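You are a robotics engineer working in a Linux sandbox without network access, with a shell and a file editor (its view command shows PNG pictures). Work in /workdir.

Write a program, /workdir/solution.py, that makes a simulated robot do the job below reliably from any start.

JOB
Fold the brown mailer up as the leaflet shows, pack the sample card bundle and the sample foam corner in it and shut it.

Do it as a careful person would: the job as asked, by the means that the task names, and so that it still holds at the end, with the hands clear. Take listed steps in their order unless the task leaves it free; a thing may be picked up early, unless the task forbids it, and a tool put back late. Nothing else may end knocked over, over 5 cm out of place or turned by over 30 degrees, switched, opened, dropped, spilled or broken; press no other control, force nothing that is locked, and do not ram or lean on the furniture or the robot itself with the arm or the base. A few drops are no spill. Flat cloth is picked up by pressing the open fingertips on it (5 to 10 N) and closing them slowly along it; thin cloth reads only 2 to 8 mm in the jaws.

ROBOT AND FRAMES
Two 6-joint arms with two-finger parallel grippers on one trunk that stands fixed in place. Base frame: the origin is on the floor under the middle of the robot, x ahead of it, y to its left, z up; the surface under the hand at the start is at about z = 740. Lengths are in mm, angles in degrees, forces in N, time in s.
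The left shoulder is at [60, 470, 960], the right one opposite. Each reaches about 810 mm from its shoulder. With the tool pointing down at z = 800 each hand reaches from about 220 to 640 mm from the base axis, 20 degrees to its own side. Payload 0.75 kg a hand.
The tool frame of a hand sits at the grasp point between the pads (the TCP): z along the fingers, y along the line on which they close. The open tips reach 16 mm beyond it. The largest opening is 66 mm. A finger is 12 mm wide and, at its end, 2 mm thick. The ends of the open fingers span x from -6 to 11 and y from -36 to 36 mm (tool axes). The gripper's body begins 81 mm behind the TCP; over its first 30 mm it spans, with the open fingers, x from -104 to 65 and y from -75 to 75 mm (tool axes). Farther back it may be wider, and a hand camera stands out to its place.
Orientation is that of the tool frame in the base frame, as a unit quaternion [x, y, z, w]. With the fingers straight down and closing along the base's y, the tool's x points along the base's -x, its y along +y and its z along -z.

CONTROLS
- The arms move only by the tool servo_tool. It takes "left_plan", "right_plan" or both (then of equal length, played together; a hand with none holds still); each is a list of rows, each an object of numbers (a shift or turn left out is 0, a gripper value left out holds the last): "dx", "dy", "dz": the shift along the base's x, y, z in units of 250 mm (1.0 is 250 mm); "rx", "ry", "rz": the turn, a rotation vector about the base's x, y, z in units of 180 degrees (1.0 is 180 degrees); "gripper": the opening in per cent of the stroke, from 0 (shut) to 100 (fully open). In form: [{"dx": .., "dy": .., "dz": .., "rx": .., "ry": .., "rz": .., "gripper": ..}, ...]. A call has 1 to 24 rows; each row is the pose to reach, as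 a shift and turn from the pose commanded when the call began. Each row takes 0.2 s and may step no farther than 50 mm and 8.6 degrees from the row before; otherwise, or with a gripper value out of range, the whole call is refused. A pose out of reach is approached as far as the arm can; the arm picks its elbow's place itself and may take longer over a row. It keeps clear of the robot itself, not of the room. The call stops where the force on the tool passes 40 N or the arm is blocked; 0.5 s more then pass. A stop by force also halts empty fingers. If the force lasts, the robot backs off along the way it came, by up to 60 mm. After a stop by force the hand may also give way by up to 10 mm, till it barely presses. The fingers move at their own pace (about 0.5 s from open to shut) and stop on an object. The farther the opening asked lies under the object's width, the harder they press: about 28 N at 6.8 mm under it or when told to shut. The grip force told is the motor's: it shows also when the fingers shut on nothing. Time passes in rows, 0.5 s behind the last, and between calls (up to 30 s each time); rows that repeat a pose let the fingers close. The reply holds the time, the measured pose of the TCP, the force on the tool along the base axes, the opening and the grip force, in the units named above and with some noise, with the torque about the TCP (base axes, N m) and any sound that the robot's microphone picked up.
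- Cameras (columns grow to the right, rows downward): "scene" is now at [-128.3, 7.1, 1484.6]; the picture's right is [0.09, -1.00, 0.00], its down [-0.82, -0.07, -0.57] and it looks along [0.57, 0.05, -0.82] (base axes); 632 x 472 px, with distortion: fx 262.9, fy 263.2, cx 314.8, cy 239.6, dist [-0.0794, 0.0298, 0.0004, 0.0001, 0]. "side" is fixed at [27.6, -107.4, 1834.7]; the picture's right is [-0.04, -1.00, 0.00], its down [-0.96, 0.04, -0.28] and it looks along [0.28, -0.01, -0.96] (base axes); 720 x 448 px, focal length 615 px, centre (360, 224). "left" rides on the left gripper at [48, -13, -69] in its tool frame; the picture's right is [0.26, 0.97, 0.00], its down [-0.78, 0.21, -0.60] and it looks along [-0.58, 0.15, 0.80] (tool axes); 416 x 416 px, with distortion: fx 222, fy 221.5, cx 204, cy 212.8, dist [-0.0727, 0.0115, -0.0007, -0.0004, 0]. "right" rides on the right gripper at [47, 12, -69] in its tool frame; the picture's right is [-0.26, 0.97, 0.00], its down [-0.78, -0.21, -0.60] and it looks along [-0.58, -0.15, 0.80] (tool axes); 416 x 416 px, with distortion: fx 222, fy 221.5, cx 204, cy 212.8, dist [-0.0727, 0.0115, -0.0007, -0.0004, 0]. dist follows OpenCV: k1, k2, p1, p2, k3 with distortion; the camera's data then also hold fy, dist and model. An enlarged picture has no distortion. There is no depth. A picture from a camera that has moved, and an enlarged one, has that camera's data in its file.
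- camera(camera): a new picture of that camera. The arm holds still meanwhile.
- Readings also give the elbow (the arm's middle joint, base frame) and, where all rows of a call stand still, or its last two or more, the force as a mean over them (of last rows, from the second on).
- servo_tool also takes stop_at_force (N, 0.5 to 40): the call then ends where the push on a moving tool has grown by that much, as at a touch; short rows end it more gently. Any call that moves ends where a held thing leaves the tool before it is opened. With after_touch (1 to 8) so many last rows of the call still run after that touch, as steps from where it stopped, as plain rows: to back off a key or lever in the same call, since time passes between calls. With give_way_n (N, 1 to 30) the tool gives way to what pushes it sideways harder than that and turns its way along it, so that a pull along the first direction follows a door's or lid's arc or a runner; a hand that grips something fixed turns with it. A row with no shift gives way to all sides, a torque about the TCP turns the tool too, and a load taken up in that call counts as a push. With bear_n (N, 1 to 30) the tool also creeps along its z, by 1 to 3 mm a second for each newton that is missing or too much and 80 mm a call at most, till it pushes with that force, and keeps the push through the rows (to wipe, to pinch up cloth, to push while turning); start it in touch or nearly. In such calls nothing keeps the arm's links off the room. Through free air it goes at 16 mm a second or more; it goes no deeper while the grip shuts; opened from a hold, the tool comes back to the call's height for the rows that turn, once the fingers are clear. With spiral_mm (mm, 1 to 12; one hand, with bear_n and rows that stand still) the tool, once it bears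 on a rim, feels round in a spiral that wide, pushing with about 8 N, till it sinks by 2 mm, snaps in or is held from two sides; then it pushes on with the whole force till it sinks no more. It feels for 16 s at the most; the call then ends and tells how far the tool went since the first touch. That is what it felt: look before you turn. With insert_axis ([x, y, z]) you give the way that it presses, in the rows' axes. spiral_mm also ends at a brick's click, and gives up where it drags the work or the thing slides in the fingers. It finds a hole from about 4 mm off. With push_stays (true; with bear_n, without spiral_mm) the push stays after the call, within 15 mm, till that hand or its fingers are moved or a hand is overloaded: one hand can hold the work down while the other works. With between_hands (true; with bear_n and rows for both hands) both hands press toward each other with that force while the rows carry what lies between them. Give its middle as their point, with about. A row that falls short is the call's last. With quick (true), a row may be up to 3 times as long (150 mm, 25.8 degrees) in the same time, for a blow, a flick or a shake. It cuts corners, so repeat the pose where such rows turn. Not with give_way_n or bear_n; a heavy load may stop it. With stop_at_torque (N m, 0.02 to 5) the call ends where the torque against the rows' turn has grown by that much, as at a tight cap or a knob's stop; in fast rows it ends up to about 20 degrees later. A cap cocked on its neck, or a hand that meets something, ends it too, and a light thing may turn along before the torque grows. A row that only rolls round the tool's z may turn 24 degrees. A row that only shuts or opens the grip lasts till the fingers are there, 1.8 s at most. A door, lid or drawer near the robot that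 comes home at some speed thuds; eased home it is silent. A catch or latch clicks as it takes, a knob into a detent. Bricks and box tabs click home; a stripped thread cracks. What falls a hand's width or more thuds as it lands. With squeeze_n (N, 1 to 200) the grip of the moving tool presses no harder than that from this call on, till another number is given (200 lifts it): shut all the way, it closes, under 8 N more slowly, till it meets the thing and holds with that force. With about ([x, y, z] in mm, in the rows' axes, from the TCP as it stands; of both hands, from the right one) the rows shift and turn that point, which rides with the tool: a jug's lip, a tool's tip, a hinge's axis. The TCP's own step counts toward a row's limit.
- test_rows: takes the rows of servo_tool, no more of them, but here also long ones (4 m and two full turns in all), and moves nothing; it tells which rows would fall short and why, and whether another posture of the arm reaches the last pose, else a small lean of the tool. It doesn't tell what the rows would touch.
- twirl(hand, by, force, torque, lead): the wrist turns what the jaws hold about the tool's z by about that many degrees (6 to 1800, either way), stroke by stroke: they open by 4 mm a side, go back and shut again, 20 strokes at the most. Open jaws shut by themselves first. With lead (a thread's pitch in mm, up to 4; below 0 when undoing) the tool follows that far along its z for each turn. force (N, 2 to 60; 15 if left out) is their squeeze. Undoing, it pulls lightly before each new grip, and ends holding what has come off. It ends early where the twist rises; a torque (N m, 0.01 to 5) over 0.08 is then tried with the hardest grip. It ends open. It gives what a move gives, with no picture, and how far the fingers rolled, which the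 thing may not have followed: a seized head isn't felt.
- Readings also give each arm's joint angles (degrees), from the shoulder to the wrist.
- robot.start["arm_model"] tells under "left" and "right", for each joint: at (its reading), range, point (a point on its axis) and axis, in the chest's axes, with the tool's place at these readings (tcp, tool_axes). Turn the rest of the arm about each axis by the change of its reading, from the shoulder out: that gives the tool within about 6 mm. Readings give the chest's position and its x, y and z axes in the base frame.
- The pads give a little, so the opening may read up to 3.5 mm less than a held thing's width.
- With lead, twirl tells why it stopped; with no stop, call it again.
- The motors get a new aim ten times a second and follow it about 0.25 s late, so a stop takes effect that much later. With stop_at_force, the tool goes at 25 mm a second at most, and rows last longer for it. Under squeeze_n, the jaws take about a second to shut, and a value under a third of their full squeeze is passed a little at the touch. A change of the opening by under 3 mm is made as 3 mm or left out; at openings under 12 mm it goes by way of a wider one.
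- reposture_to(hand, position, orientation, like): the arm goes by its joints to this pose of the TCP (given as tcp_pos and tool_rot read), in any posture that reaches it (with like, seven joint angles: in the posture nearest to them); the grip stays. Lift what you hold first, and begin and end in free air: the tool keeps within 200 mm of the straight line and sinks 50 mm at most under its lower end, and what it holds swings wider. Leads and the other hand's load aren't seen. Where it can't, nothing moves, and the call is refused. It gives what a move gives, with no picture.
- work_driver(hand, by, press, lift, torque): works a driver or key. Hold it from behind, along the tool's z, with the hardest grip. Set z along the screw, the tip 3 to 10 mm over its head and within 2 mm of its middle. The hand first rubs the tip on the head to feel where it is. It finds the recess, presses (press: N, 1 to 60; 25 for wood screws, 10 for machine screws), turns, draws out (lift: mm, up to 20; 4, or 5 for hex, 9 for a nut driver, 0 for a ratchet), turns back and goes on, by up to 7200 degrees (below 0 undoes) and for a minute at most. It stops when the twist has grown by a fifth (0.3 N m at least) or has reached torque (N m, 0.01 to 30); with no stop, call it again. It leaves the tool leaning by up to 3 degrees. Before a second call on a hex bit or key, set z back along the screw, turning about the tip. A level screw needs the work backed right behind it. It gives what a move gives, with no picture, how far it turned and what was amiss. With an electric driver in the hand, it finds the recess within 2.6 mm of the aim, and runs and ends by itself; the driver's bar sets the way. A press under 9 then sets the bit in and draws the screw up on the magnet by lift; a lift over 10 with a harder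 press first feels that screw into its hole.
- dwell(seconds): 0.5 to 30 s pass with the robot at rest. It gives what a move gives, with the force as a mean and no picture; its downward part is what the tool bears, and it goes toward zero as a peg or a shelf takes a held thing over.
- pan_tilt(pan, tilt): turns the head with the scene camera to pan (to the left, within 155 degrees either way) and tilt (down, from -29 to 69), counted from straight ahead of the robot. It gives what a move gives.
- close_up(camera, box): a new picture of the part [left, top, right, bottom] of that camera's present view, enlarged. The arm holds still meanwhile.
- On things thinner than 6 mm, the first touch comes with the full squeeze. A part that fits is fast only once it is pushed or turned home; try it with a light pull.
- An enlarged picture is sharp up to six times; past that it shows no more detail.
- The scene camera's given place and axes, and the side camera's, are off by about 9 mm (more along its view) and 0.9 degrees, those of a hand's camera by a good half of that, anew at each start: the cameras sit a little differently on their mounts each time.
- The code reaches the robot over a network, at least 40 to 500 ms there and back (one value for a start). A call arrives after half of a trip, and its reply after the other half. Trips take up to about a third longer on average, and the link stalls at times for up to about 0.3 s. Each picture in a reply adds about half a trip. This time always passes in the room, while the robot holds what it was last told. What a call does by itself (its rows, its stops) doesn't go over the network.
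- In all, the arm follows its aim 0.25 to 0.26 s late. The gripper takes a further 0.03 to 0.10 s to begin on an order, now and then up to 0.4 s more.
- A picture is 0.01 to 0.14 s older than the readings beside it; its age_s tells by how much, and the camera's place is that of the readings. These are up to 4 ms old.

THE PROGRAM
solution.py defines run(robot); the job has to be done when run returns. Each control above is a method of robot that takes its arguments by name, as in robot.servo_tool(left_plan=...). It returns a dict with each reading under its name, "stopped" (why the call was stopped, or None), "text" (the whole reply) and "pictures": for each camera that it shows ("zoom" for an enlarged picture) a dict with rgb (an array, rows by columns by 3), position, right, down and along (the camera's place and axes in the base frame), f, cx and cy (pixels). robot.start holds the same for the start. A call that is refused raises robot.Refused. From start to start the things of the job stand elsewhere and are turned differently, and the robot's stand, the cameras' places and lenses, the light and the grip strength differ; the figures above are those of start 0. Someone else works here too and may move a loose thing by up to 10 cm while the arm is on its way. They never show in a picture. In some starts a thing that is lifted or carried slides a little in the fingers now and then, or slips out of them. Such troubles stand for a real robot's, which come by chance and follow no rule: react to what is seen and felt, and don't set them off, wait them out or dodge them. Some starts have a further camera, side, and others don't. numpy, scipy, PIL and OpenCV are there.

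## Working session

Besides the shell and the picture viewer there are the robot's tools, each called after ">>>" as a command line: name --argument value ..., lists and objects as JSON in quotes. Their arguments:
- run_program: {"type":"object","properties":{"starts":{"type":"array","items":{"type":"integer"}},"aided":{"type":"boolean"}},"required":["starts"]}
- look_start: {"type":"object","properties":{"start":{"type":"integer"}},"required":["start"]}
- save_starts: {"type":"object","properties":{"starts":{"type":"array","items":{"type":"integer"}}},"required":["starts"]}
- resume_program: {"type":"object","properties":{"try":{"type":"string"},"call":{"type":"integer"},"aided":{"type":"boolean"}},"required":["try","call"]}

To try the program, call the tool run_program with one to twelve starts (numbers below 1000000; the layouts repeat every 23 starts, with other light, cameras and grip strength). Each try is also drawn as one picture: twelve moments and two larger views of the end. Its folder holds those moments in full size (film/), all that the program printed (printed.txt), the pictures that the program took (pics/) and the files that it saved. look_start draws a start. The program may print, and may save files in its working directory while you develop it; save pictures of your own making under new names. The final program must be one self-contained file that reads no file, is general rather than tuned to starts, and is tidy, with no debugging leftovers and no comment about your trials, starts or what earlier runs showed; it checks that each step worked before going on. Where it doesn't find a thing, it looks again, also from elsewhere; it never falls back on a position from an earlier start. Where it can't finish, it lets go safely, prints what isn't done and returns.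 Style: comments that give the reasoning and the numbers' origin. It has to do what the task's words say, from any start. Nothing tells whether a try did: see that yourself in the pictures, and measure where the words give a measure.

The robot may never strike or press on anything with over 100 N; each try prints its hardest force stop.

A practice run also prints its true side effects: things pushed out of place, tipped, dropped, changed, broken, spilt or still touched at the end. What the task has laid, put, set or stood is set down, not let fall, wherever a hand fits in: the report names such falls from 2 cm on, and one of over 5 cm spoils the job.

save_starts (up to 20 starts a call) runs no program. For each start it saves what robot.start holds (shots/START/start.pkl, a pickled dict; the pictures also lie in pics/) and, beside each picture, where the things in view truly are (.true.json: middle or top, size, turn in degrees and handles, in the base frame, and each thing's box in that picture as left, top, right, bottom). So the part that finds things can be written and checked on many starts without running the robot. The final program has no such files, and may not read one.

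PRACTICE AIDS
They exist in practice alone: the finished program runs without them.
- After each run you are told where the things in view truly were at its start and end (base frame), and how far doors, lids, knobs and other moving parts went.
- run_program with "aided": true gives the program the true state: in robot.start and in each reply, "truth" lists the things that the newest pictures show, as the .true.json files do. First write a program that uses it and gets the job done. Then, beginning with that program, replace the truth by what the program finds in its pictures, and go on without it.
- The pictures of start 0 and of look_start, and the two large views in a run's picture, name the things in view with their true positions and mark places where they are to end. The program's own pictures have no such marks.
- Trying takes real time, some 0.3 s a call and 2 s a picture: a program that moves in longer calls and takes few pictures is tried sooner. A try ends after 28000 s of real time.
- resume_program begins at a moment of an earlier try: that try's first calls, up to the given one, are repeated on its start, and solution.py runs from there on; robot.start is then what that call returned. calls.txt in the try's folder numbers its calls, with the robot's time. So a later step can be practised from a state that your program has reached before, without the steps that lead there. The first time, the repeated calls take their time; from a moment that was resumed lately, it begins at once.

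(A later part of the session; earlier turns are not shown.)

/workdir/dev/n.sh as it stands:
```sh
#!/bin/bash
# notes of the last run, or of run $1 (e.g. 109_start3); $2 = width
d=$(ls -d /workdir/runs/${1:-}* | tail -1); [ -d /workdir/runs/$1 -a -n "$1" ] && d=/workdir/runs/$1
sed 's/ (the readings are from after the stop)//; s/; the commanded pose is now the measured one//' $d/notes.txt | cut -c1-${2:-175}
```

```bash
cd /workdir; cat src/d_arm.py src/g_hands.py
```

```text
# ---------------------------------------------------------------- the arms
JOINTS = [0, 1, 3, 4, 5, 6]          # the third of the seven readings is a fixed joint
OPEN = 66.0
TIP = np.array([2.5, 0.0, 16.0])     # middle between the finger ends, in the tool frame
# The soft joints: degrees of give for each N m, and the usual size of three causes of lag with how much they vary:
# a constant, a sag for each N m of gravity, and friction (which at the shoulder grows with the load).
GIVE = np.radians([0.75, 0.26, 0.27, 0.7, 0.55, 0.7])
USUAL_LAG = np.radians([[0, 0, 0.25], [0.35, 0.09, 0.6], [0, 0.19, 0.55], [0, 0.4, 0.23], [0, 0.3, 0.25], [0, 0, 0.38]])
LAG_SPREAD = np.radians([0.3, 0.05, 0.12])
LAG_NOISE = np.radians(0.25)


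class Way:
    """A pose of the TCP to pass through, the opening (None keeps it) and the force to exert there."""

    def __init__(self, p, R, opening=None, push=(0, 0, 0)):
        self.p, self.R, self.opening, self.push = np.asarray(p, float), R, opening, np.asarray(push, float)


class Arm:
    """One arm's kinematics, the errors of its readings, and how its soft joints lag behind their command."""

    def __init__(self, hand, start):
        model, chest = start['arm_model'][hand], np.array(start['chest position']) - TABLE
        self.hand = hand
        self.rest = np.radians(np.array(model['at'])[JOINTS])
        self.limits = np.radians(np.array(model['range'])[JOINTS])
        self.points = np.array(model['point'])[JOINTS] + chest
        self.axes = np.array([unit(a) for a in np.array(model['axis'])[JOINTS]])
        self.tcp = np.array(model['tcp']) + chest
        self.tool = Rotation.from_matrix(np.array(model['tool_axes']).T).as_matrix()
        self.errors = np.zeros(18)       # joint zeros; shift and turn of the arm's foot; the same of its camera
        self.lag_terms, self.lag_doubt = USUAL_LAG.copy(), np.array([np.diag(LAG_SPREAD ** 2)] * 6)
        self.read(start)
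        self.wanted, self.command, self.heading = self.q, self.q, np.zeros(6)
        self.opening, self.push, self.synced = OPEN, np.zeros(3), False
        self.trim = np.zeros(3)          # a local correction of the aim
        self.trail = []                  # the commands and openings since the hand was last in free air

    def read(self, reply):
        self.q = np.radians(np.array(reply[self.hand + '_joint angles'])[JOINTS])
        self.force = np.array(reply[self.hand + '_force'])
        self.width = reply[self.hand + '_gripper_width']

    def chain(self, q):
        """TCP, tool axes, joint places and joint axes as the robot itself reckons them."""
        R, t, points, axes = np.eye(3), np.zeros(3), [], []
        for point, axis, angle in zip(self.points, self.axes, q - self.rest):
            points.append(R @ point + t)
            axes.append(R @ axis)
            Q = spin(axis * angle)
            R, t = R @ Q, t + R @ (point - Q @ point)
        return R @ self.tcp + t, R @ self.tool, np.array(points), np.array(axes)

    def pose(self, q=None, errors=None):
        """The true TCP and tool axes at these joint readings."""
        errors = self.errors if errors is None else errors
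        p, R = self.chain((self.q if q is None else q) + errors[:6])[:2]
        Q = spin(errors[9:12])
        return self.points[1] + errors[6:9] + Q @ (p - self.points[1]), Q @ R

    def solve(self, p, R, q, limited=True):
        """Joint readings near q for a true pose, or None where it is out of reach."""
        for _ in range(40):
            p1, R1 = self.pose(q)
            miss = np.r_[p - p1, 200 * turn_between(R1, R)]      # 200 mm: from the wrist to the TCP
            if np.abs(miss).max() < 0.05:
                return q if not limited or ((q > self.limits[:, 0]) & (q < self.limits[:, 1])).all() else None
            tcp, _, points, axes = self.chain(q + self.errors[:6])
            J = np.r_[np.cross(axes, tcp - points).T, 200 * axes.T]
            step = np.linalg.solve(J.T @ J + 4 * np.eye(6), J.T @ miss)
            q = q + step * min(1, 0.4 / np.abs(step).max())
        return None

    def posture(self, p, R, bend=1):
        """The posture for a pose: elbow up, and the wrist bent downward (1) or upward (-1)."""
        away = p - self.points[0]
        waist = np.arctan2(away[1], away[0]) * np.sign(self.axes[0, 2])
        q = self.solve(p, R, np.r_[waist, np.radians([10, 100, 0, 70, 0])], limited=False)
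        if q is None:
            return None
        if wrap(q[4], 2 * np.pi) * bend < 0:
            q = q * [1, 1, 1, 1, -1, 1] + [0, 0, 0, np.pi, 0, np.pi]
        return self.solve(p, R, wrap(q, 2 * np.pi))

    def load(self, q):
        """Gravity's torque on the joints, from rough link masses (kg); only its change with posture matters."""
        p, R, points, axes = self.chain(q)
        masses = ((0.8, 1, 0.3 * points[1] + 0.7 * points[2]), (0.55, 2, 0.4 * points[2] + 0.6 * points[3]),
                  (0.4, 3, 0.4 * points[3] + 0.6 * points[4]), (0.85, 5, p - 110 * R[:, 2]))
        torque = np.zeros(6)
        for mass, last, centre in masses:
            torque[:last + 1] += mass * (axes * np.cross(centre - points, [0, 0, -0.00981])).sum(1)[:last + 1]
        return torque

    def lag_causes(self, q, heading):
        load = self.load(q)
        return np.c_[np.ones(6), load, -heading * np.array([1, 0.08 + 0.142 * abs(load[1]), 1, 1, 1, 1])]

    def lag(self, q, heading):
        """Reading minus command in free air, for joints that last moved in the given senses."""
        return (self.lag_terms * self.lag_causes(q, heading)).sum(1)

    def learn(self, joints):
        """Refines the lag terms of these joints with the lag now read (a Kalman update)."""
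        causes, surprise = self.lag_causes(self.q, self.heading), self.q - self.command - self.lag(self.q, self.heading)
        for k in np.flatnonzero(joints):
            gain = self.lag_doubt[k] @ causes[k] / (causes[k] @ self.lag_doubt[k] @ causes[k] + LAG_NOISE ** 2)
            self.lag_terms[k] += gain * np.clip(surprise[k], -3 * LAG_NOISE, 3 * LAG_NOISE)
            self.lag_doubt[k] -= np.outer(gain, causes[k] @ self.lag_doubt[k])

    def push_lost(self):
        """The robot may end a hard push without a word: the hand is still in its place, but reads next to no force."""
        hard = np.linalg.norm(self.push) > 18
        return hard and self.force @ -self.push < 0.3 * self.push @ self.push and np.linalg.norm(self.pose()[0] - self.pose(self.wanted)[0]) < 12

    def lead(self, q, push):
        """How far the joints must be commanded beyond q for the fingertips to exert a force."""
        p, R, points, axes = self.chain(q)
        return GIVE * (np.cross(axes, p + R @ TIP - points) @ push) / 1000


def between(pose0, pose1, step, turn, least=1):
    """Evenly spaced poses after pose0 up to pose1, at most step mm and turn degrees apart."""
    (p0, R0), (p1, R1) = pose0, pose1
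    v = turn_between(R0, R1)
    n = int(max(1, least, np.ceil(np.linalg.norm(p1 - p0) / step), np.ceil(np.degrees(np.linalg.norm(v)) / turn)))
    return [(p0 + (p1 - p0) * i / n, spin(v * i / n) @ R0) for i in range(1, n + 1)]


class Arms:
    """Moves both arms along true poses; each joint is commanded ahead by its sag and friction."""

    def __init__(self, robot):
        self.robot = robot
        self.arm = {hand: Arm(hand, robot.start) for hand in HANDS}
        self.reply, self.clicks, self.stopped = robot.start, 0, ''
        self.patience = np.inf           # how many more stops the present step may meet
        self.order = list(HANDS)         # the hand that moved last comes first

    def take(self, reply):
        self.reply = reply
        self.clicks += str(reply.get('heard', '')).count('click')
        for arm in self.arm.values():
            arm.read(reply)
        return reply

    def reposture(self, hand, p, R, bend=1):
        """Goes to a pose by the robot's own joint move; after this the command is known in absolute terms."""
        arm = self.arm[hand]
        q = arm.posture(p, R, bend)
        if q is None:
            raise Blocked(f'the {hand} arm does not reach {np.round(p + TABLE)}')
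        command = q - arm.lag(q, 0)
        p, R = arm.chain(command)[:2]
        try:
            self.take(self.robot.reposture_to(hand=hand, position=(p + TABLE).tolist(), like=np.insert(np.degrees(command), 2, 0).tolist(),
                                              orientation=Rotation.from_matrix(R).as_quat().tolist()))
        except self.robot.Refused as reason:
            raise Blocked(f'the {hand} arm finds no way to {np.round(p + TABLE)}') from reason
        arm.command, arm.wanted, arm.push, arm.trim, arm.synced, arm.trail = command, q, np.zeros(3), np.zeros(3), True, []

    def rows(self, commands):
        """Rows for the first commands, as many as one call takes, and how many commands are done after each."""
        plans, done = {hand: [] for hand in commands}, []
        begin = last = {hand: self.arm[hand].chain(self.arm[hand].command)[:2] for hand in commands}
        for i in range(max(map(len, commands.values()))):
            now = {hand: path[min(i, len(path) - 1)] for hand, path in commands.items()}
            poses = {hand: self.arm[hand].chain(q)[:2] for hand, (q, _) in now.items()}
            steps = {hand: between(last[hand], poses[hand], 49, 8.5) for hand in commands}
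            count = max(map(len, steps.values()))
            if len(done) + count > 24:
                break
            for hand, (p0, R0) in begin.items():
                for p, R in steps[hand] + steps[hand][-1:] * (count - len(steps[hand])):
                    values = np.r_[(p - p0) / 250, turn_between(R0, R) / np.pi]
                    plans[hand].append(dict(zip(('dx', 'dy', 'dz', 'rx', 'ry', 'rz'), values.tolist())))
                    if now[hand][1] is not None:
                        plans[hand][-1]['gripper'] = float(100 * now[hand][1] / OPEN)
            done += [i] * (count - 1) + [i + 1]
            last = poses
        return {hand + '_plan': plan for hand, plan in plans.items()}, done

    def reset(self, moving):
        """An overload resets the commands of both arms; returns what makes a still hand take up its push again."""
        still = {hand: [(arm.command, None)] * 2 for hand, arm in self.arm.items() if hand not in moving}
        for arm in self.arm.values():
            arm.command, arm.synced = arm.q - arm.lag(arm.q, 0), False
        return still

    def play(self, commands, carrying=False, **options):
        """Sends lists of (joint command, opening); returns False if the robot was stopped on the way."""
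        moving = list(commands)
        if any(arm.push_lost() for arm in self.arm.values()):
            self.say('PUSH LOST', self.reply['text'][-150:])
            commands = commands | self.reset(moving)
        while True:
            plans, done = self.rows(commands)
            reply = self.take(self.robot.servo_tool(**plans, **options))
            stopped, short = reply['stopped'], re.search(r'(left|right) hand out of reach.*', reply['text'])
            row = re.search(r'row (\d+)', stopped or (short[0] if short else ''))
            count = max(1, done[min(int(row[1]), len(done)) - 1] if row else done[-1])
            for hand, path in commands.items():
                arm = self.arm[hand]
                for arm.command, opening in path[:count]:
                    arm.opening = arm.opening if opening is None else opening
                    arm.trail.append((arm.command, arm.opening))
            if short and not stopped:
                # The robot ends a call at a row that it cannot reach, and its command is then a little off ours.
                self.say('SHORT', short[0][50:])
                for hand in moving:
                    arm = self.arm[hand]
                    arm.wanted, arm.synced = arm.q, arm.synced and hand != short[1]
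                self.stopped = short[0]
                return False
            if not stopped and count >= max(map(len, commands.values())):
                return True
            commands = {hand: path[count:] or path[-1:] for hand, path in commands.items()}
            if not stopped:
                continue
            still = self.reset(moving)
            commands |= still
            # A panel that slides along the fingers is also reported as a lost load; that is no reason to stop.
            if carrying or 'left the tool' not in stopped:
                for hand in moving:
                    self.arm[hand].wanted, self.arm[hand].push = self.arm[hand].q, np.zeros(3)
                if still:
                    self.play(still)
                self.stopped = stopped
                return False

    def move(self, ways, step=40, turn=7, free=True, steady=False, **options):
        """Moves hands through lists of Ways, in rows of step mm and turn degrees; free says that nothing is touched."""
        commands, ends = {}, {}
        for hand, way in ways.items():
            arm, commands[hand] = self.arm[hand], []
            q, heading, push, run = arm.wanted, arm.heading, arm.push, np.zeros(6)
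            last, goal = arm.pose(q), q + arm.lead(q, push)
            for point in way:
                p, next_push = point.p + arm.trim, point.push
                # A push grows by 4 N a row at most, so that the lagging arm lands softly.
                poses = between(last, (p, point.R), step, turn, np.ceil(np.abs(next_push - push).max() / 4))
                for pose, force in zip(poses, np.linspace(push, next_push, len(poses) + 1)[1:]):
                    q = arm.solve(*pose, q)
                    if q is None:
                        raise Blocked(f'the {hand} arm does not reach {np.round(pose[0] + TABLE)}')
                    change = q + arm.lead(q, force) - goal
                    goal = goal + change
                    heading = heading if steady else np.clip(heading + change / np.radians(0.08), -1, 1)
                    run = np.where(run * change >= 0, run, 0) + change
                    commands[hand].append((goal - arm.lag(q, heading), point.opening))
                last, push = (p, point.R), next_push
            ends[hand] = q, heading, push, run
        self.order.sort(key=lambda hand: hand not in ways)
        if not self.play(commands, **options):
            self.patience -= 1
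            if self.patience < 0:
                raise Blocked(f'the {self.order[0]} hand is blocked')
            return False
        for hand, (q, heading, push, run) in ends.items():
            arm = self.arm[hand]
            arm.wanted, arm.heading, arm.push = q, heading, push
            if free and arm.synced and not push.any():
                # Only a joint that has run clear of its sticking range tells anything about its lag.
                arm.learn(np.abs(run) > np.radians(0.7))
        return True

    def retreat(self):
        """Takes the hands back into free air the way they came, first the one that moved last."""
        for hand in self.order:
            arm = self.arm[hand]
            if len(arm.trail) > 1:
                here = np.argmin([np.linalg.norm(arm.pose(q + arm.lag(q, 0))[0] - arm.pose()[0]) for q, _ in arm.trail])
                self.play({hand: arm.trail[here::-1]}, squeeze_n=200)
                arm.wanted, arm.push, arm.trail = arm.q, np.zeros(3), []


# ---------------------------------------------------------------- simple moves
UP = np.array([0.0, 0.0, 1.0])


def finger(R, toward, opening):
    """The end of the finger that lies toward a direction, in the tool frame."""
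    return TIP + [0, np.sign(R[:, 1] @ toward) * opening / 2, 0]


class Hands(Cell):
    """Moves that the steps of the job are made of; places are in the mailer's frame."""

    def way(self, point, R, opening=None, tip=TIP, push=(0, 0, 0)):
        R = self.mailer.axes @ R
        return Way(self.mailer.world(point) - R @ tip, R, opening, self.mailer.axes @ push)

    def where(self, hand, tip=TIP):
        p, R = self.arm[hand].pose()
        return self.mailer.local(p + R @ tip)

    def comfort(self, hand, ways, mailers=None):
        """The worst margin along some poses: to the room and the mailer in mm, and to the joints' limits and singular bends."""
        arm, worst = self.arm[hand], 30
        edges = [edge_points(m, self.overview.position)[0][::3] for m in mailers or [self.mailer]]
        q = arm.posture(ways[0].p, ways[0].R)
        for way, near in zip(ways, itertools.cycle(edges)):
            q = None if q is None else arm.solve(way.p, way.R, q)
            if q is None:
                return -np.inf
            angles = np.degrees(q)
            worst = min(worst, self.room.clearance(way) - 8, off_hand(way, near) - 14,
                        abs(angles[4]) - 8, angles[2] - 35, 152 - angles[2], 170 - np.abs(angles[[3, 5]]).max())
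        return worst

    def go(self, hand, *ways, **options):
        return self.move({hand: ways}, **options)

    def touch(self, hand, *ways, step=6, turn=4, **options):
        """A slow move in contact."""
        return self.move({hand: ways}, step=step, turn=turn, free=False, **options)

    def wait(self, seconds):
        self.take(self.robot.dwell(seconds=seconds))

    def swing(self, **goals):
        """Takes hands through free air by their joints, never lower than the lower end of the way."""
        ways = {}
        for hand, goal in goals.items():
            arm = self.arm[hand]
            arm.trim = np.zeros(3)
            q = arm.posture(goal.p, goal.R)
            if q is None:
                raise Blocked(f'the {hand} arm does not reach {np.round(goal.p + TABLE)}')
            count = 1 + int(np.abs(q - arm.wanted).max() / np.radians(4.5))
            poses = [arm.pose(between_q) for between_q in np.linspace(arm.wanted, q, count + 1)]
            floor = min(poses[0][0][2], goal.p[2])
            ways[hand] = [Way([*p[:2], max(p[2], floor)], R, goal.opening) for p, R in poses[1:]]
        self.move(ways, step=48, turn=8.4)
        for hand, goal in goals.items():
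            del self.arm[hand].trail[:-1]
            if not self.arm[hand].synced:
                self.reposture(hand, goal.p, goal.R)

    def shift(self, hand, by, opening=None, **options):
        """Ends any push and moves straight from where the hand is."""
        arm = self.arm[hand]
        p, R = arm.pose()
        arm.wanted, arm.trim = arm.q, np.zeros(3)
        return self.go(hand, Way(p + self.mailer.axes @ by, R, opening), **options)

    def rest(self, *hands):
        """An upturned wrist has to pass through its singular place, which only the robot's own joint move can do."""
        upright = {hand: Way(REST[hand], DOWN) for hand in hands if self.arm[hand].q[4] > 0}
        if upright:
            self.swing(**upright)
        for hand in hands:
            if np.linalg.norm(self.arm[hand].pose()[0] - REST[hand]) > 8:
                self.reposture(hand, REST[hand], DOWN)

    def settle(self, hand, way, within=0.8):
        """Goes to a pose in free air and trims the aim until the fingertips stand over it."""
        arm = self.arm[hand]
        for attempt in range(4):
            self.go(hand, way, free=attempt == 0)
            p, R = arm.pose()
            miss = (way.p + way.R @ TIP - p - R @ TIP) * [1, 1, 0]
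            if np.abs(miss).max() < within:
                break
            arm.trim = arm.trim + miss

    def follow(self, hand, *ways, step=9, give=20):
        """A slow move against a light load: what the soft arm lags behind is added to its aim, up to give mm."""
        arm = self.arm[hand]
        for way in ways:
            for _ in range(3):
                self.touch(hand, way, step=step, turn=6)
                p, R = arm.pose()
                miss = way.p + way.R @ TIP - p - R @ TIP
                arm.trim = arm.trim + 0.7 * miss
                arm.trim *= give / max(give, np.linalg.norm(arm.trim))
                if np.linalg.norm(miss) < 3.5:
                    break

    def press(self, hand, way):
        """Comes down on a surface and bears on it."""
        return self.touch(hand, *[Way(way.p, way.R, way.opening)] * 2, way, step=4)

    def hold(self, hand, point, R, force=20):
        """Pins the mailer to the table with the shut fingertips."""
        point, back = np.array([*point, 6.0][:3]), -R[:, 2]
        self.swing(**{hand: self.way(point + 50 * back + 75 * UP, R, 0)})
        self.go(hand, self.way(point + 12 * UP, R))
        self.press(hand, self.way(point, R, push=-force * UP))
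        self.confirm()

    def confirm(self):
        """Someone may have moved the mailer while a hand was on its way; once it is pinned, nobody can."""
        before = self.mailer
        self.mailer = search_mailer(self.close_up(before.world([[x, y, 0] for x in (-260, 260) for y in (-130, 300)])),
                                    before, range(-24, 25, 4), 120)
        self.say('confirm', self.mailer.off(before)) if self.mailer.off(before) > 9 else 0
        if self.mailer.off(before) > 18:
            raise Moved('the mailer keeps being moved')
        self.mailer = before

    def let_go(self, hand):
        self.shift(hand, 12 * UP, step=6, free=False)
        back = -self.mailer.axes.T @ self.arm[hand].pose()[1][:, 2]
        self.shift(hand, 50 * back + 65 * UP)
```

```bash
cd /workdir; for s in 12 13; do echo == $s; dev/n.sh 113_start$s 200 | awk '/CK packed/{f=1} f'; done
```

```text
== 12
CK packed 695
  45 l[-77,-21,63] w0 F[0,0,28] r[108,44,91] w36 F[3,2,-1] | li=86 lt=95 ri=86 rw=45 [339,15,-91,1] 
  85 l[-77,-21,63] w0 F[0,0,27] r[84,44,97] w54 F[2,1,-1] | li=85 lt=95 ri=86 rw=97 [337,15,-92,1] 
  132 l[-77,-21,63] w0 F[2,1,25] r[59,53,104] w48 F[2,-1,1] | li=85 lt=95 lid=-5 ri=86 rw=140 [338,15,-92,1] 
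  pinched l[-77,-20,64] w0 F[-1,0,27] r[48,56,103] w6 F[7,-4,3] | li=85 lt=95 ri=86 rw=172 [341,17,-89,0] 
#730 look 345 18 -90 (+5 -1 -1 t0) rw=108/97 
  45 l[-108,42,89] w36 F[1,2,-2] r[75,-19,62] w0 F[-2,3,22] | li=85 ri=85 rt=95 rw=97 [340,18,-89,0] 
  85 l[-86,42,96] w54 F[-1,1,-2] r[75,-19,63] w0 F[-1,2,25] | li=85 lw=82 ri=85 rt=95 rw=97 [340,18,-89,0] 
  132 l[-57,51,103] w48 F[-2,-3,0] r[75,-19,63] w0 F[-1,1,24] | li=85 lw=117 lid=-13 ri=85 rt=95 rw=97 [340,18,-90,0] 
  pinched l[-48,57,104] w6 F[-4,-2,3] r[76,-19,62] w0 F[0,1,26] | li=85 lw=172 ri=85 rt=95 rw=97 [341,17,-90,0] 
  75 l[-48,50,102] w8 F[-5,-3,13] | flap=72 li=85 lw=172 lid=10 rt=94 rw=97 [341,17,-90,1] 
  118 l[-47,52,103] w7 F[1,2,10] r[14,12,153] w0 F[1,-2,2] | flap=123 li=86 lw=172 lid=2 rt=94 rw=96 [341,17,-90,0] 
#782 look 337 12 -92 (-10 -0 +0 t0) flap=76/nan ~ rw=108/96
CK wings 782
    confirm 12.0
  0/104 l[-87,-10,67] w0 F[4,4,20] r[14,53,165] w49 F[1,-3,1] | flap=102 li=86 lid=2 rw=96 [346,13,-92,0] 
  22/113 l[-88,-10,67] w0 F[2,3,21] r[17,10,137] w42 F[5,-2,4] | flap=106 li=86 lid=30 rw=96 [346,13,-92,0] 
  50/118 l[-87,-10,68] w0 F[3,3,20] r[12,-18,102] w49 F[-2,-2,0] | flap=90 li=86 lid=59 rw=96 [346,13,-92,0] 
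STOP 811 stopped in row 1 (right hand): the held thing left the tool
  67/112 l[-88,-10,67] w0 F[0,2,24] r[19,-26,69] w48 F[-3,1,4] | flap=67 li=86 lid=84 rw=96 [348,13,-91,0] 
  80 l[-87,-10,68] w0 F[0,1,24] r[21,-31,74] w56 F[1,2,7] | flap=57 li=86 lid=86 rw=96 [348,13,-91,0] 
  90 l[-88,-10,68] w0 F[0,2,23] r[21,-35,72] w66 F[8,1,32] | flap=37 li=86 lid=87 rw=96 [348,14,-91,0] 
  left l[-145,-14,93] w0 F[0,1,-2] r[20,-35,72] w66 F[7,-1,31] | flap=30 li=86 lid=87 ri=85 rw=96 [348,14,-91,0] 
#826 look 341 12 -93 (+6 -1 -0 t0)  ~ rw=108/96
    shut? 0.85 0.0 0.16
CK shut 826
== 13
CK packed 600
  45 l[-76,-20,65] w0 F[1,0,25] r[106,41,89] w36 F[2,0,1] | li=85 lt=95 rw=55 [342,9,-92,0] 
  85 l[-76,-21,64] w0 F[1,1,26] r[85,42,96] w54 F[2,-2,0] | li=85 lt=95 rw=94 [342,9,-92,0] 
  132 l[-76,-21,64] w0 F[0,0,26] r[57,52,103] w48 F[3,-3,1] | li=85 lt=95 rw=143 [342,10,-92,0] 
  pinched l[-76,-21,64] w0 F[0,1,28] r[48,56,104] w7 F[4,-2,3] | li=85 lt=95 rw=172 [345,11,-90,0] 
#633 look 344 13 -90 (+0 +1 +0 t0) rw=104/94 
  45 l[-107,41,88] w36 F[-1,-2,0] r[75,-21,63] w0 F[-2,2,26] | li=85 lw=16 ri=85 rt=95 rw=94 [344,12,-90,0] 
  85 l[-85,44,98] w54 F[-2,0,-2] r[75,-21,63] w0 F[-3,2,24] | li=85 lw=16 ri=85 rt=95 rw=94 [344,12,-90,0] 
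  132 l[-57,52,104] w48 F[-1,-2,0] r[75,-21,63] w0 F[-2,3,25] | li=85 lw=16 ri=85 rt=95 rw=94 [344,12,-90,0] 
  pinched l[-53,62,103] w2 F[-5,-1,1] r[76,-20,64] w0 F[1,1,29] | li=85 ri=85 rt=95 rw=94 [346,10,-91,0] 
    TROUBLE the left wing has slipped off the finger
STOP 657 stopped in row 3 (left hand): the held thing left the tool
#664 look 339 14 -87 (-0 +2 -0 t0) flap=4/nan ~ lw=12/1 rw=104/94
  45 l[-109,43,89] w35 F[-2,3,-1] r[75,-21,64] w0 F[-1,1,26] | li=86 lw=50 ri=85 rt=95 rw=94 [336,13,-86,0] 
  85 l[-86,44,96] w54 F[-1,-1,-1] r[76,-20,64] w0 F[-3,3,24] | li=86 lw=23 lid=1 ri=85 rt=95 rw=94 [336,13,-86,0] 
  132 l[-56,53,104] w48 F[-1,-1,0] r[75,-20,64] w0 F[-3,2,24] | li=86 lw=23 lid=1 ri=85 rt=95 rw=94 [336,13,-86,0] 
  pinched l[-51,60,102] w2 F[-6,-3,4] r[76,-21,64] w0 F[0,2,26] | li=86 lid=-1 ri=85 rt=95 rw=94 [340,11,-88,0] 
    TROUBLE the left wing has slipped off the finger
#693 look 340 12 -88 (-0 +1 +0 t0) flap=-2/nan ~ lw=12/24 rw=104/94
  45 l[-106,41,89] w36 F[1,1,-1] r[75,-19,64] w0 F[-1,1,26] | li=86 lw=24 ri=85 rt=95 rw=94 [340,11,-88,0] 
  85 l[-86,44,97] w54 F[0,0,-1] r[75,-19,64] w0 F[-1,1,25] | li=86 lw=24 lid=1 ri=85 rt=95 rw=94 [340,11,-88,0] 
  132 l[-57,52,104] w48 F[-1,-2,1] r[75,-19,64] w0 F[-2,1,25] | li=86 lw=24 lid=1 ri=85 rt=95 rw=94 [340,11,-88,0] 
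  pinched l[-52,61,104] w2 F[-4,-2,2] r[75,-19,64] w0 F[0,0,28] | li=86 lid=-1 ri=85 rt=95 rw=94 [341,10,-89,0] 
    TROUBLE the left wing has slipped off the finger
STOP 714 stopped in row 24 (left hand): the held thing left the tool
#721 look 328 15 -82 (-0 +2 -0 t0) flap=4/nan ~ lw=12/0 rw=104/94
    drag (-75, -24, 65) (75, -24, 65)
#731 look 353 5 -89 (-0 +2 -0 t0)  ~ lw=12/0 rw=104/94
  45 l[-108,43,90] w36 F[-1,3,-2] r[75,-20,63] w0 F[-1,1,26] | lw=52 ri=85 rt=95 rw=94 [351,4,-88,0] 
  85 l[-86,43,94] w54 F[0,-1,-1] r[75,-21,63] w0 F[-3,3,25] | lw=24 lid=0 ri=85 rt=95 rw=94 [350,4,-88,0] 
  132 l[-57,54,105] w48 F[-2,-3,1] r[75,-21,63] w0 F[-2,1,25] | lw=24 lid=0 ri=85 rt=95 rw=94 [350,4,-88,0] 
  pinched l[-52,61,104] w2 F[-6,-3,3] r[75,-20,64] w0 F[-1,2,28] | lid=-1 ri=85 rt=95 rw=94 [354,2,-90,0] 
    TROUBLE the left wing has slipped off the finger
STOP 755 stopped in row 5 (left hand): the held thing left the tool
#762 look 339 9 -83 (+0 +1 +0 t0) flap=2/nan ~ lw=12/-0 rw=104/93
FAILED the flap panel does not stay folded
```

```bash
cd /workdir; for s in 15 18 21; do echo == $s; dev/n.sh 113_start$s 200 | awk '/CK packed/{f=1} f'; done
```

```text
== 15
CK packed 603
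  45 l[-74,-25,63] w0 F[2,0,26] r[108,45,90] w36 F[2,4,2] | li=85 lt=95 ri=86 rw=24 [343,12,-92,0] 
  85 l[-74,-26,63] w0 F[0,0,26] r[89,50,97] w53 F[9,3,5] | li=86 lt=95 ri=86 rw=36 [340,12,-94,0] 
  132 l[-74,-25,63] w0 F[-1,0,26] r[52,48,105] w47 F[1,1,1] | li=86 lt=94 lid=32 rw=20 [340,12,-94,0] 
  pinched l[-74,-25,63] w0 F[0,-1,26] r[46,54,103] w0 F[3,-2,2] | li=86 lt=94 lid=6 rw=35 [340,12,-94,0] 
    TROUBLE the right wing has slipped off the finger
#640 look 316 8 -103 (-11 -2 -1 t0) rw=19/21 
    drag (-75, -24, 65) (75, -24, 65)
#651 look 332 10 -92 (-20 -4 -1 t0)  
    drag (-75, -24, 65) (75, -24, 65)
#661 look 348 10 -90 (-21 -6 -1 t0)  
  45 l[-75,-21,63] w0 F[0,1,26] r[108,42,88] w36 F[0,1,-1] | li=86 lt=95 [368,15,-90,0] 
  85 l[-75,-21,63] w0 F[0,1,27] r[85,44,99] w54 F[0,0,-2] | li=86 lt=95 [368,15,-90,0] 
  132 l[-75,-21,63] w0 F[1,1,26] r[57,53,103] w48 F[2,-2,0] | li=86 lt=95 lid=5 [368,15,-90,0] 
  pinched l[-75,-21,63] w0 F[0,0,27] r[57,69,104] w2 F[2,-1,1] | li=86 lt=95 lid=-0 rw=6 [367,14,-91,0] 
    TROUBLE the right wing has slipped off the finger
STOP 684 stopped in row 2 (right hand): the arm was blocked
#696 look 344 -309 -151 (+86 -9 -28 t65) rw=64/34 ~ lid=26/3 back=70/90
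    drag (-75, -24, 65) (75, -24, 65)
    TROUBLE the left arm does not reach [ 411. -248.  920.]
#700 look 353 -335 -139 (+94 -34 -16 t65) rw=80/33 ~ lid=25/3 back=73/90
    drag (-75, -24, 65) (75, -24, 65)
    TROUBLE the left arm does not reach [ 405. -260.  920.]
#702 look 359 -336 -143 (+100 -35 -20 t65) flap=36/0 ~ rw=80/33 lid=24/3 back=72/90
    drag (-75, -24, 65) (75, -24, 65)
    TROUBLE the left arm does not reach [ 415. -265.  920.]
#704 look 367 -349 -145 (+108 -48 -22 t65) flap=36/0 ~ rw=80/33 lid=27/3 back=74/90
    drag (-75, -24, 65) (75, -24, 65)
    TROUBLE the left arm does not reach [ 426. -280.  920.]
#708 look 367 -355 -134 (+108 -54 -11 t65) flap=32/0 ~ rw=80/33 lid=27/3 back=78/90
    drag (-75, -24, 65) (75, -24, 65)
    TROUBLE the left arm does not reach [ 412. -276.  920.]
#710 look 381 -368 -144 (+122 -67 -21 t65) flap=24/0 ~ rw=80/33 lid=34/3 back=77/90
FAILED the flap panel does not stay folded
== 18
CK packed 606
    drag (-75, -24, 65) (75, -24, 65)
#616 look 343 11 -90 (-13 -4 -0 t0)  
  45 l[-77,-20,63] w0 F[1,1,27] r[106,41,90] w36 F[-1,2,-1] | li=85 lt=95 rw=-2 [357,16,-89,0] 
  85 l[-77,-20,63] w0 F[1,1,25] r[84,42,97] w54 F[0,1,-2] | li=85 lt=95 rw=-6 [358,16,-89,0] 
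  132 l[-77,-20,63] w0 F[0,1,26] r[57,53,104] w48 F[3,-2,1] | li=85 lt=95 lid=-9 rw=-8 [362,19,-87,0] 
  pinched l[-77,-20,63] w0 F[0,2,26] r[45,56,101] w0 F[2,-2,1] | li=85 lt=95 lid=-3 rw=-2 [362,19,-86,0] 
    TROUBLE the right wing has slipped off the finger
#641 look 369 15 -86 (+6 -4 -0 t0) rw=5/-2 
    drag (-75, -24, 65) (75, -24, 65)
#651 look 328 9 -90 (-9 -4 +0 t0)  
    drag (-75, -24, 65) (75, -24, 65)
#661 look 348 10 -90 (-11 -5 -1 t0)  
  45 l[-75,-21,63] w0 F[2,2,24] r[108,43,89] w36 F[0,1,0] | li=85 lt=95 rw=-4 [360,16,-88,0] 
  85 l[-75,-21,63] w0 F[1,1,24] r[84,43,95] w54 F[0,-1,-2] | li=85 lt=95 rw=-7 [362,17,-87,0] 
  132 l[-75,-21,63] w0 F[1,2,24] r[57,51,104] w48 F[1,-3,1] | li=85 lt=95 lid=-8 rw=-6 [366,20,-85,0] 
  pinched l[-75,-21,63] w0 F[1,2,24] r[44,55,103] w0 F[2,-2,1] | li=85 lt=95 lid=-3 rw=-1 [366,20,-84,0] 
    TROUBLE the right wing has slipped off the finger
#686 look 372 16 -85 (+6 -4 -1 t0) rw=5/-2 
    drag (-75, -24, 65) (75, -24, 65)
#696 look 328 9 -90 (-10 -5 +0 t0)  
    drag (-75, -24, 65) (75, -24, 65)
#706 look 348 10 -89 (-11 -5 -0 t0)  
  45 l[-75,-23,63] w0 F[0,1,25] r[106,41,90] w36 F[0,3,-1] | li=85 lt=95 rw=59 [351,12,-94,1] 
  85 l[-75,-23,63] w0 F[3,1,23] r[85,43,95] w53 F[1,-2,0] | li=85 lt=95 rw=35 [351,12,-94,1] 
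  132 l[-75,-23,63] w0 F[4,3,22] r[57,52,105] w48 F[1,-3,0] | li=85 lt=95 lid=-0 rw=35 [351,12,-94,1] 
  pinched l[-75,-23,63] w0 F[-1,0,26] r[53,65,105] w2 F[3,-2,2] | li=86 lt=95 lid=-1 [355,14,-91,1] 
    TROUBLE the right wing has slipped off the finger
STOP 732 stopped in row 5 (right hand): the arm was blocked
#744 look 359 -379 -89 (+114 -76 +37 t61) rw=124/32 ~ lid=21/-1 back=65/90
    drag (-75, -24, 65) (75, -24, 65)
    TROUBLE the left arm does not reach [ 335. -291.  920.]
#746 look 359 -376 -89 (+113 -71 +37 t61) flap=-0/0 ~ rw=124/32 lid=20/-1 back=60/90
    drag (-75, -24, 65) (75, -24, 65)
    TROUBLE the left arm does not reach [ 335. -289.  920.]
#748 look 359 -377 -89 (+113 -71 +37 t61) flap=-0/0 ~ rw=124/32 lid=22/-1 back=59/90
    drag (-75, -24, 65) (75, -24, 65)
    TROUBLE the left arm does not reach [ 335. -290.  920.]
#750 look 359 -378 -89 (+113 -72 +37 t61) flap=-0/0 ~ rw=124/32 lid=24/-1 back=57/90
    drag (-75, -24, 65) (75, -24, 65)
    TROUBLE the left arm does not reach [ 335. -291.  920.]
#752 look 359 -379 -89 (+113 -73 +37 t61) flap=-0/0 ~ rw=124/32 lid=25/-1 back=56/90
FAILED the flap panel does not stay folded
== 21
CK packed 632
  45 l[-77,-21,63] w0 F[3,2,22] r[105,42,89] w36 F[2,-1,2] | li=85 lt=95 ri=86 rw=49 [343,13,-91,0] 
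  85 l[-76,-21,63] w0 F[1,1,25] r[83,41,96] w54 F[3,-3,1] | li=85 lt=95 lid=2 ri=86 rw=95 [342,13,-91,0] 
  132 l[-76,-21,63] w0 F[1,1,24] r[57,51,104] w48 F[3,-3,1] | li=85 lt=95 ri=86 rw=138 [342,13,-91,0] 
  pinched l[-76,-21,63] w0 F[0,1,26] r[50,57,103] w6 F[5,-2,4] | li=85 lt=95 ri=86 rw=172 [346,15,-89,0] 
#665 look 342 13 -89 (-3 -4 -0 t0) rw=108/97 
  45 l[-108,42,89] w36 F[0,1,-1] r[76,-20,62] w0 F[-2,2,24] | li=85 lt=94 ri=85 rt=95 rw=96 [345,16,-89,0] 
  85 l[-86,43,94] w54 F[0,0,-1] r[76,-20,62] w0 F[-3,2,24] | li=85 lt=94 ri=85 rt=95 rw=96 [345,16,-89,0] 
  132 l[-60,58,104] w48 F[-2,3,-4] r[78,-20,61] w0 F[4,0,28] | li=85 lt=94 lw=99 lid=-13 ri=86 rt=94 rw=96 [351,13,-93,0] 
  pinched l[-54,65,103] w48 F[-2,-2,0] r[78,-19,61] w0 F[0,1,25] | li=85 lt=94 lw=102 lid=-14 ri=86 rt=94 rw=96 [354,11,-95,0] 
  75 l[-55,65,103] w48 F[2,2,11] | li=85 lt=94 lw=103 lid=-14 rw=96 [355,11,-95,0] 
  118 l[-55,65,103] w48 F[1,3,10] r[14,15,155] w0 F[-3,2,0] | li=85 lt=94 lw=103 lid=-14 rw=96 [355,11,-95,0] 
#712 look 427 5 -93 (+72 +10 -3 t0) flap=48/nan ~ rw=108/96 lw=100/76
CK wings 712
    drag (-75, -24, 65) (75, -24, 65)
STOP 714 stopped in row 3 (right hand): the force on the tool passed its limit at 43 N
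STOP 716 stopped in row 19 (right hand): the force on the tool passed its limit at 40 N
    TROUBLE the right hand is blocked
STOP 718 stopped in row 5 (right hand): the force on the tool passed its limit at 43 N
#726 look 550 -15 -90 (+190 -9 -1 t0)  ~ rw=108/97 lw=100/76
    shut? 0.85 0.38 0.14
#729 look 518 -12 -90 (+158 -6 -1 t0) lid=45/nan flap=126/nan ~ rw=108/97 lw=100/76
    drag (-75, -24, 65) (75, -24, 65)
#741 look 365 2 -92 (+123 -1 +0 t0)  ~ lw=100/75 rw=108/96
    drag (-75, -24, 65) (75, -24, 65)
#753 look 360 1 -93 (+119 -2 -1 t0)  ~ lw=100/75 rw=108/96
    drag (-75, -24, 65) (75, -24, 65)
#765 look 333 0 -94 (+95 -5 -1 t0)  ~ lw=100/75 rw=108/96
    drag (-75, -24, 65) (75, -24, 65)
#777 look 331 -1 -93 (+94 -5 -0 t0)  ~ lw=100/75 rw=108/96
    drag (-75, -24, 65) (75, -24, 65)
#789 look 330 -2 -93 (+94 -5 -1 t0)  ~ lw=100/75 rw=108/96
    drag (-75, -24, 65) (75, -24, 65)
#801 look 329 -5 -92 (+94 -8 -0 t0)  ~ lw=100/75 rw=108/96
  0/104 l[-95,-21,45] w0 F[1,1,5] r[16,-19,102] w49 F[2,-2,0] | back=91 flap=0 li=86 lw=75 lid=12 rw=96 [236,20,-92,0] 
  22/113 l[-95,-21,45] w0 F[0,0,6] r[14,-18,110] w41 F[2,3,10] | back=91 flap=77 li=85 lt=95 lw=74 lid=22 rw=96 [237,21,-92,2] 
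  50/118 l[-95,-21,45] w0 F[0,1,5] r[15,-13,102] w47 F[-1,1,4] | back=91 flap=45 li=85 lt=95 lw=74 lid=21 rw=96 [237,19,-93,0] 
  67/112 l[-95,-21,45] w0 F[1,1,6] r[11,-14,99] w46 F[-2,8,15] | back=91 flap=81 li=84 lt=96 lw=72 lid=22 rw=96 [237,20,-93,0] 
  80 l[-95,-21,45] w0 F[-1,0,6] r[14,-20,80] w54 F[-3,11,13] | back=91 li=85 lt=95 lw=71 lid=22 rw=96 [237,20,-93,0] 
STOP 834 stopped in row 3 (right hand): the force on the tool passed its limit at 42 N
  90 l[-95,-22,44] w0 F[0,1,8] r[17,-14,81] w66 F[1,2,2] | back=91 li=85 lt=95 lw=71 lid=22 rw=96 [238,19,-94,1] 
  left l[-155,-27,69] w0 F[0,2,-2] r[17,-13,81] w66 F[1,0,2] | back=91 li=85 lt=95 lw=70 lid=22 rw=96 [238,19,-94,1] 
#847 look 310 7 -103 (+58 +9 -0 t0)  ~ rw=108/96 lw=100/70
    shut? 0.23 0.32 0.15
#850 look 304 -21 -103 (+52 -19 -0 t0) lid=80/nan flap=32/nan ~ rw=108/96 lw=100/70
    drag (-75, -24, 65) (75, -24, 65)
STOP 853 stopped in row 3 (left hand): the force on the tool passed its limit at 51 N
STOP 854 stopped in row 15 (left hand): the force on the tool passed its limit at 41 N
    TROUBLE the left hand is blocked
STOP 856 stopped in row 5 (left hand): the force on the tool passed its limit at 45 N
#865 look 311 -47 -124 (+36 -30 +0 t0)  ~ rw=108/96 lid=90/4 flap=90/46 lw=100/73
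    shut? 0.24 0.45 0.14
#868 look 292 -33 -124 (+17 -16 -0 t0) lid=42/4 flap=20/46 ~ rw=108/96 lw=100/73
FAILED the lid is not shut
```

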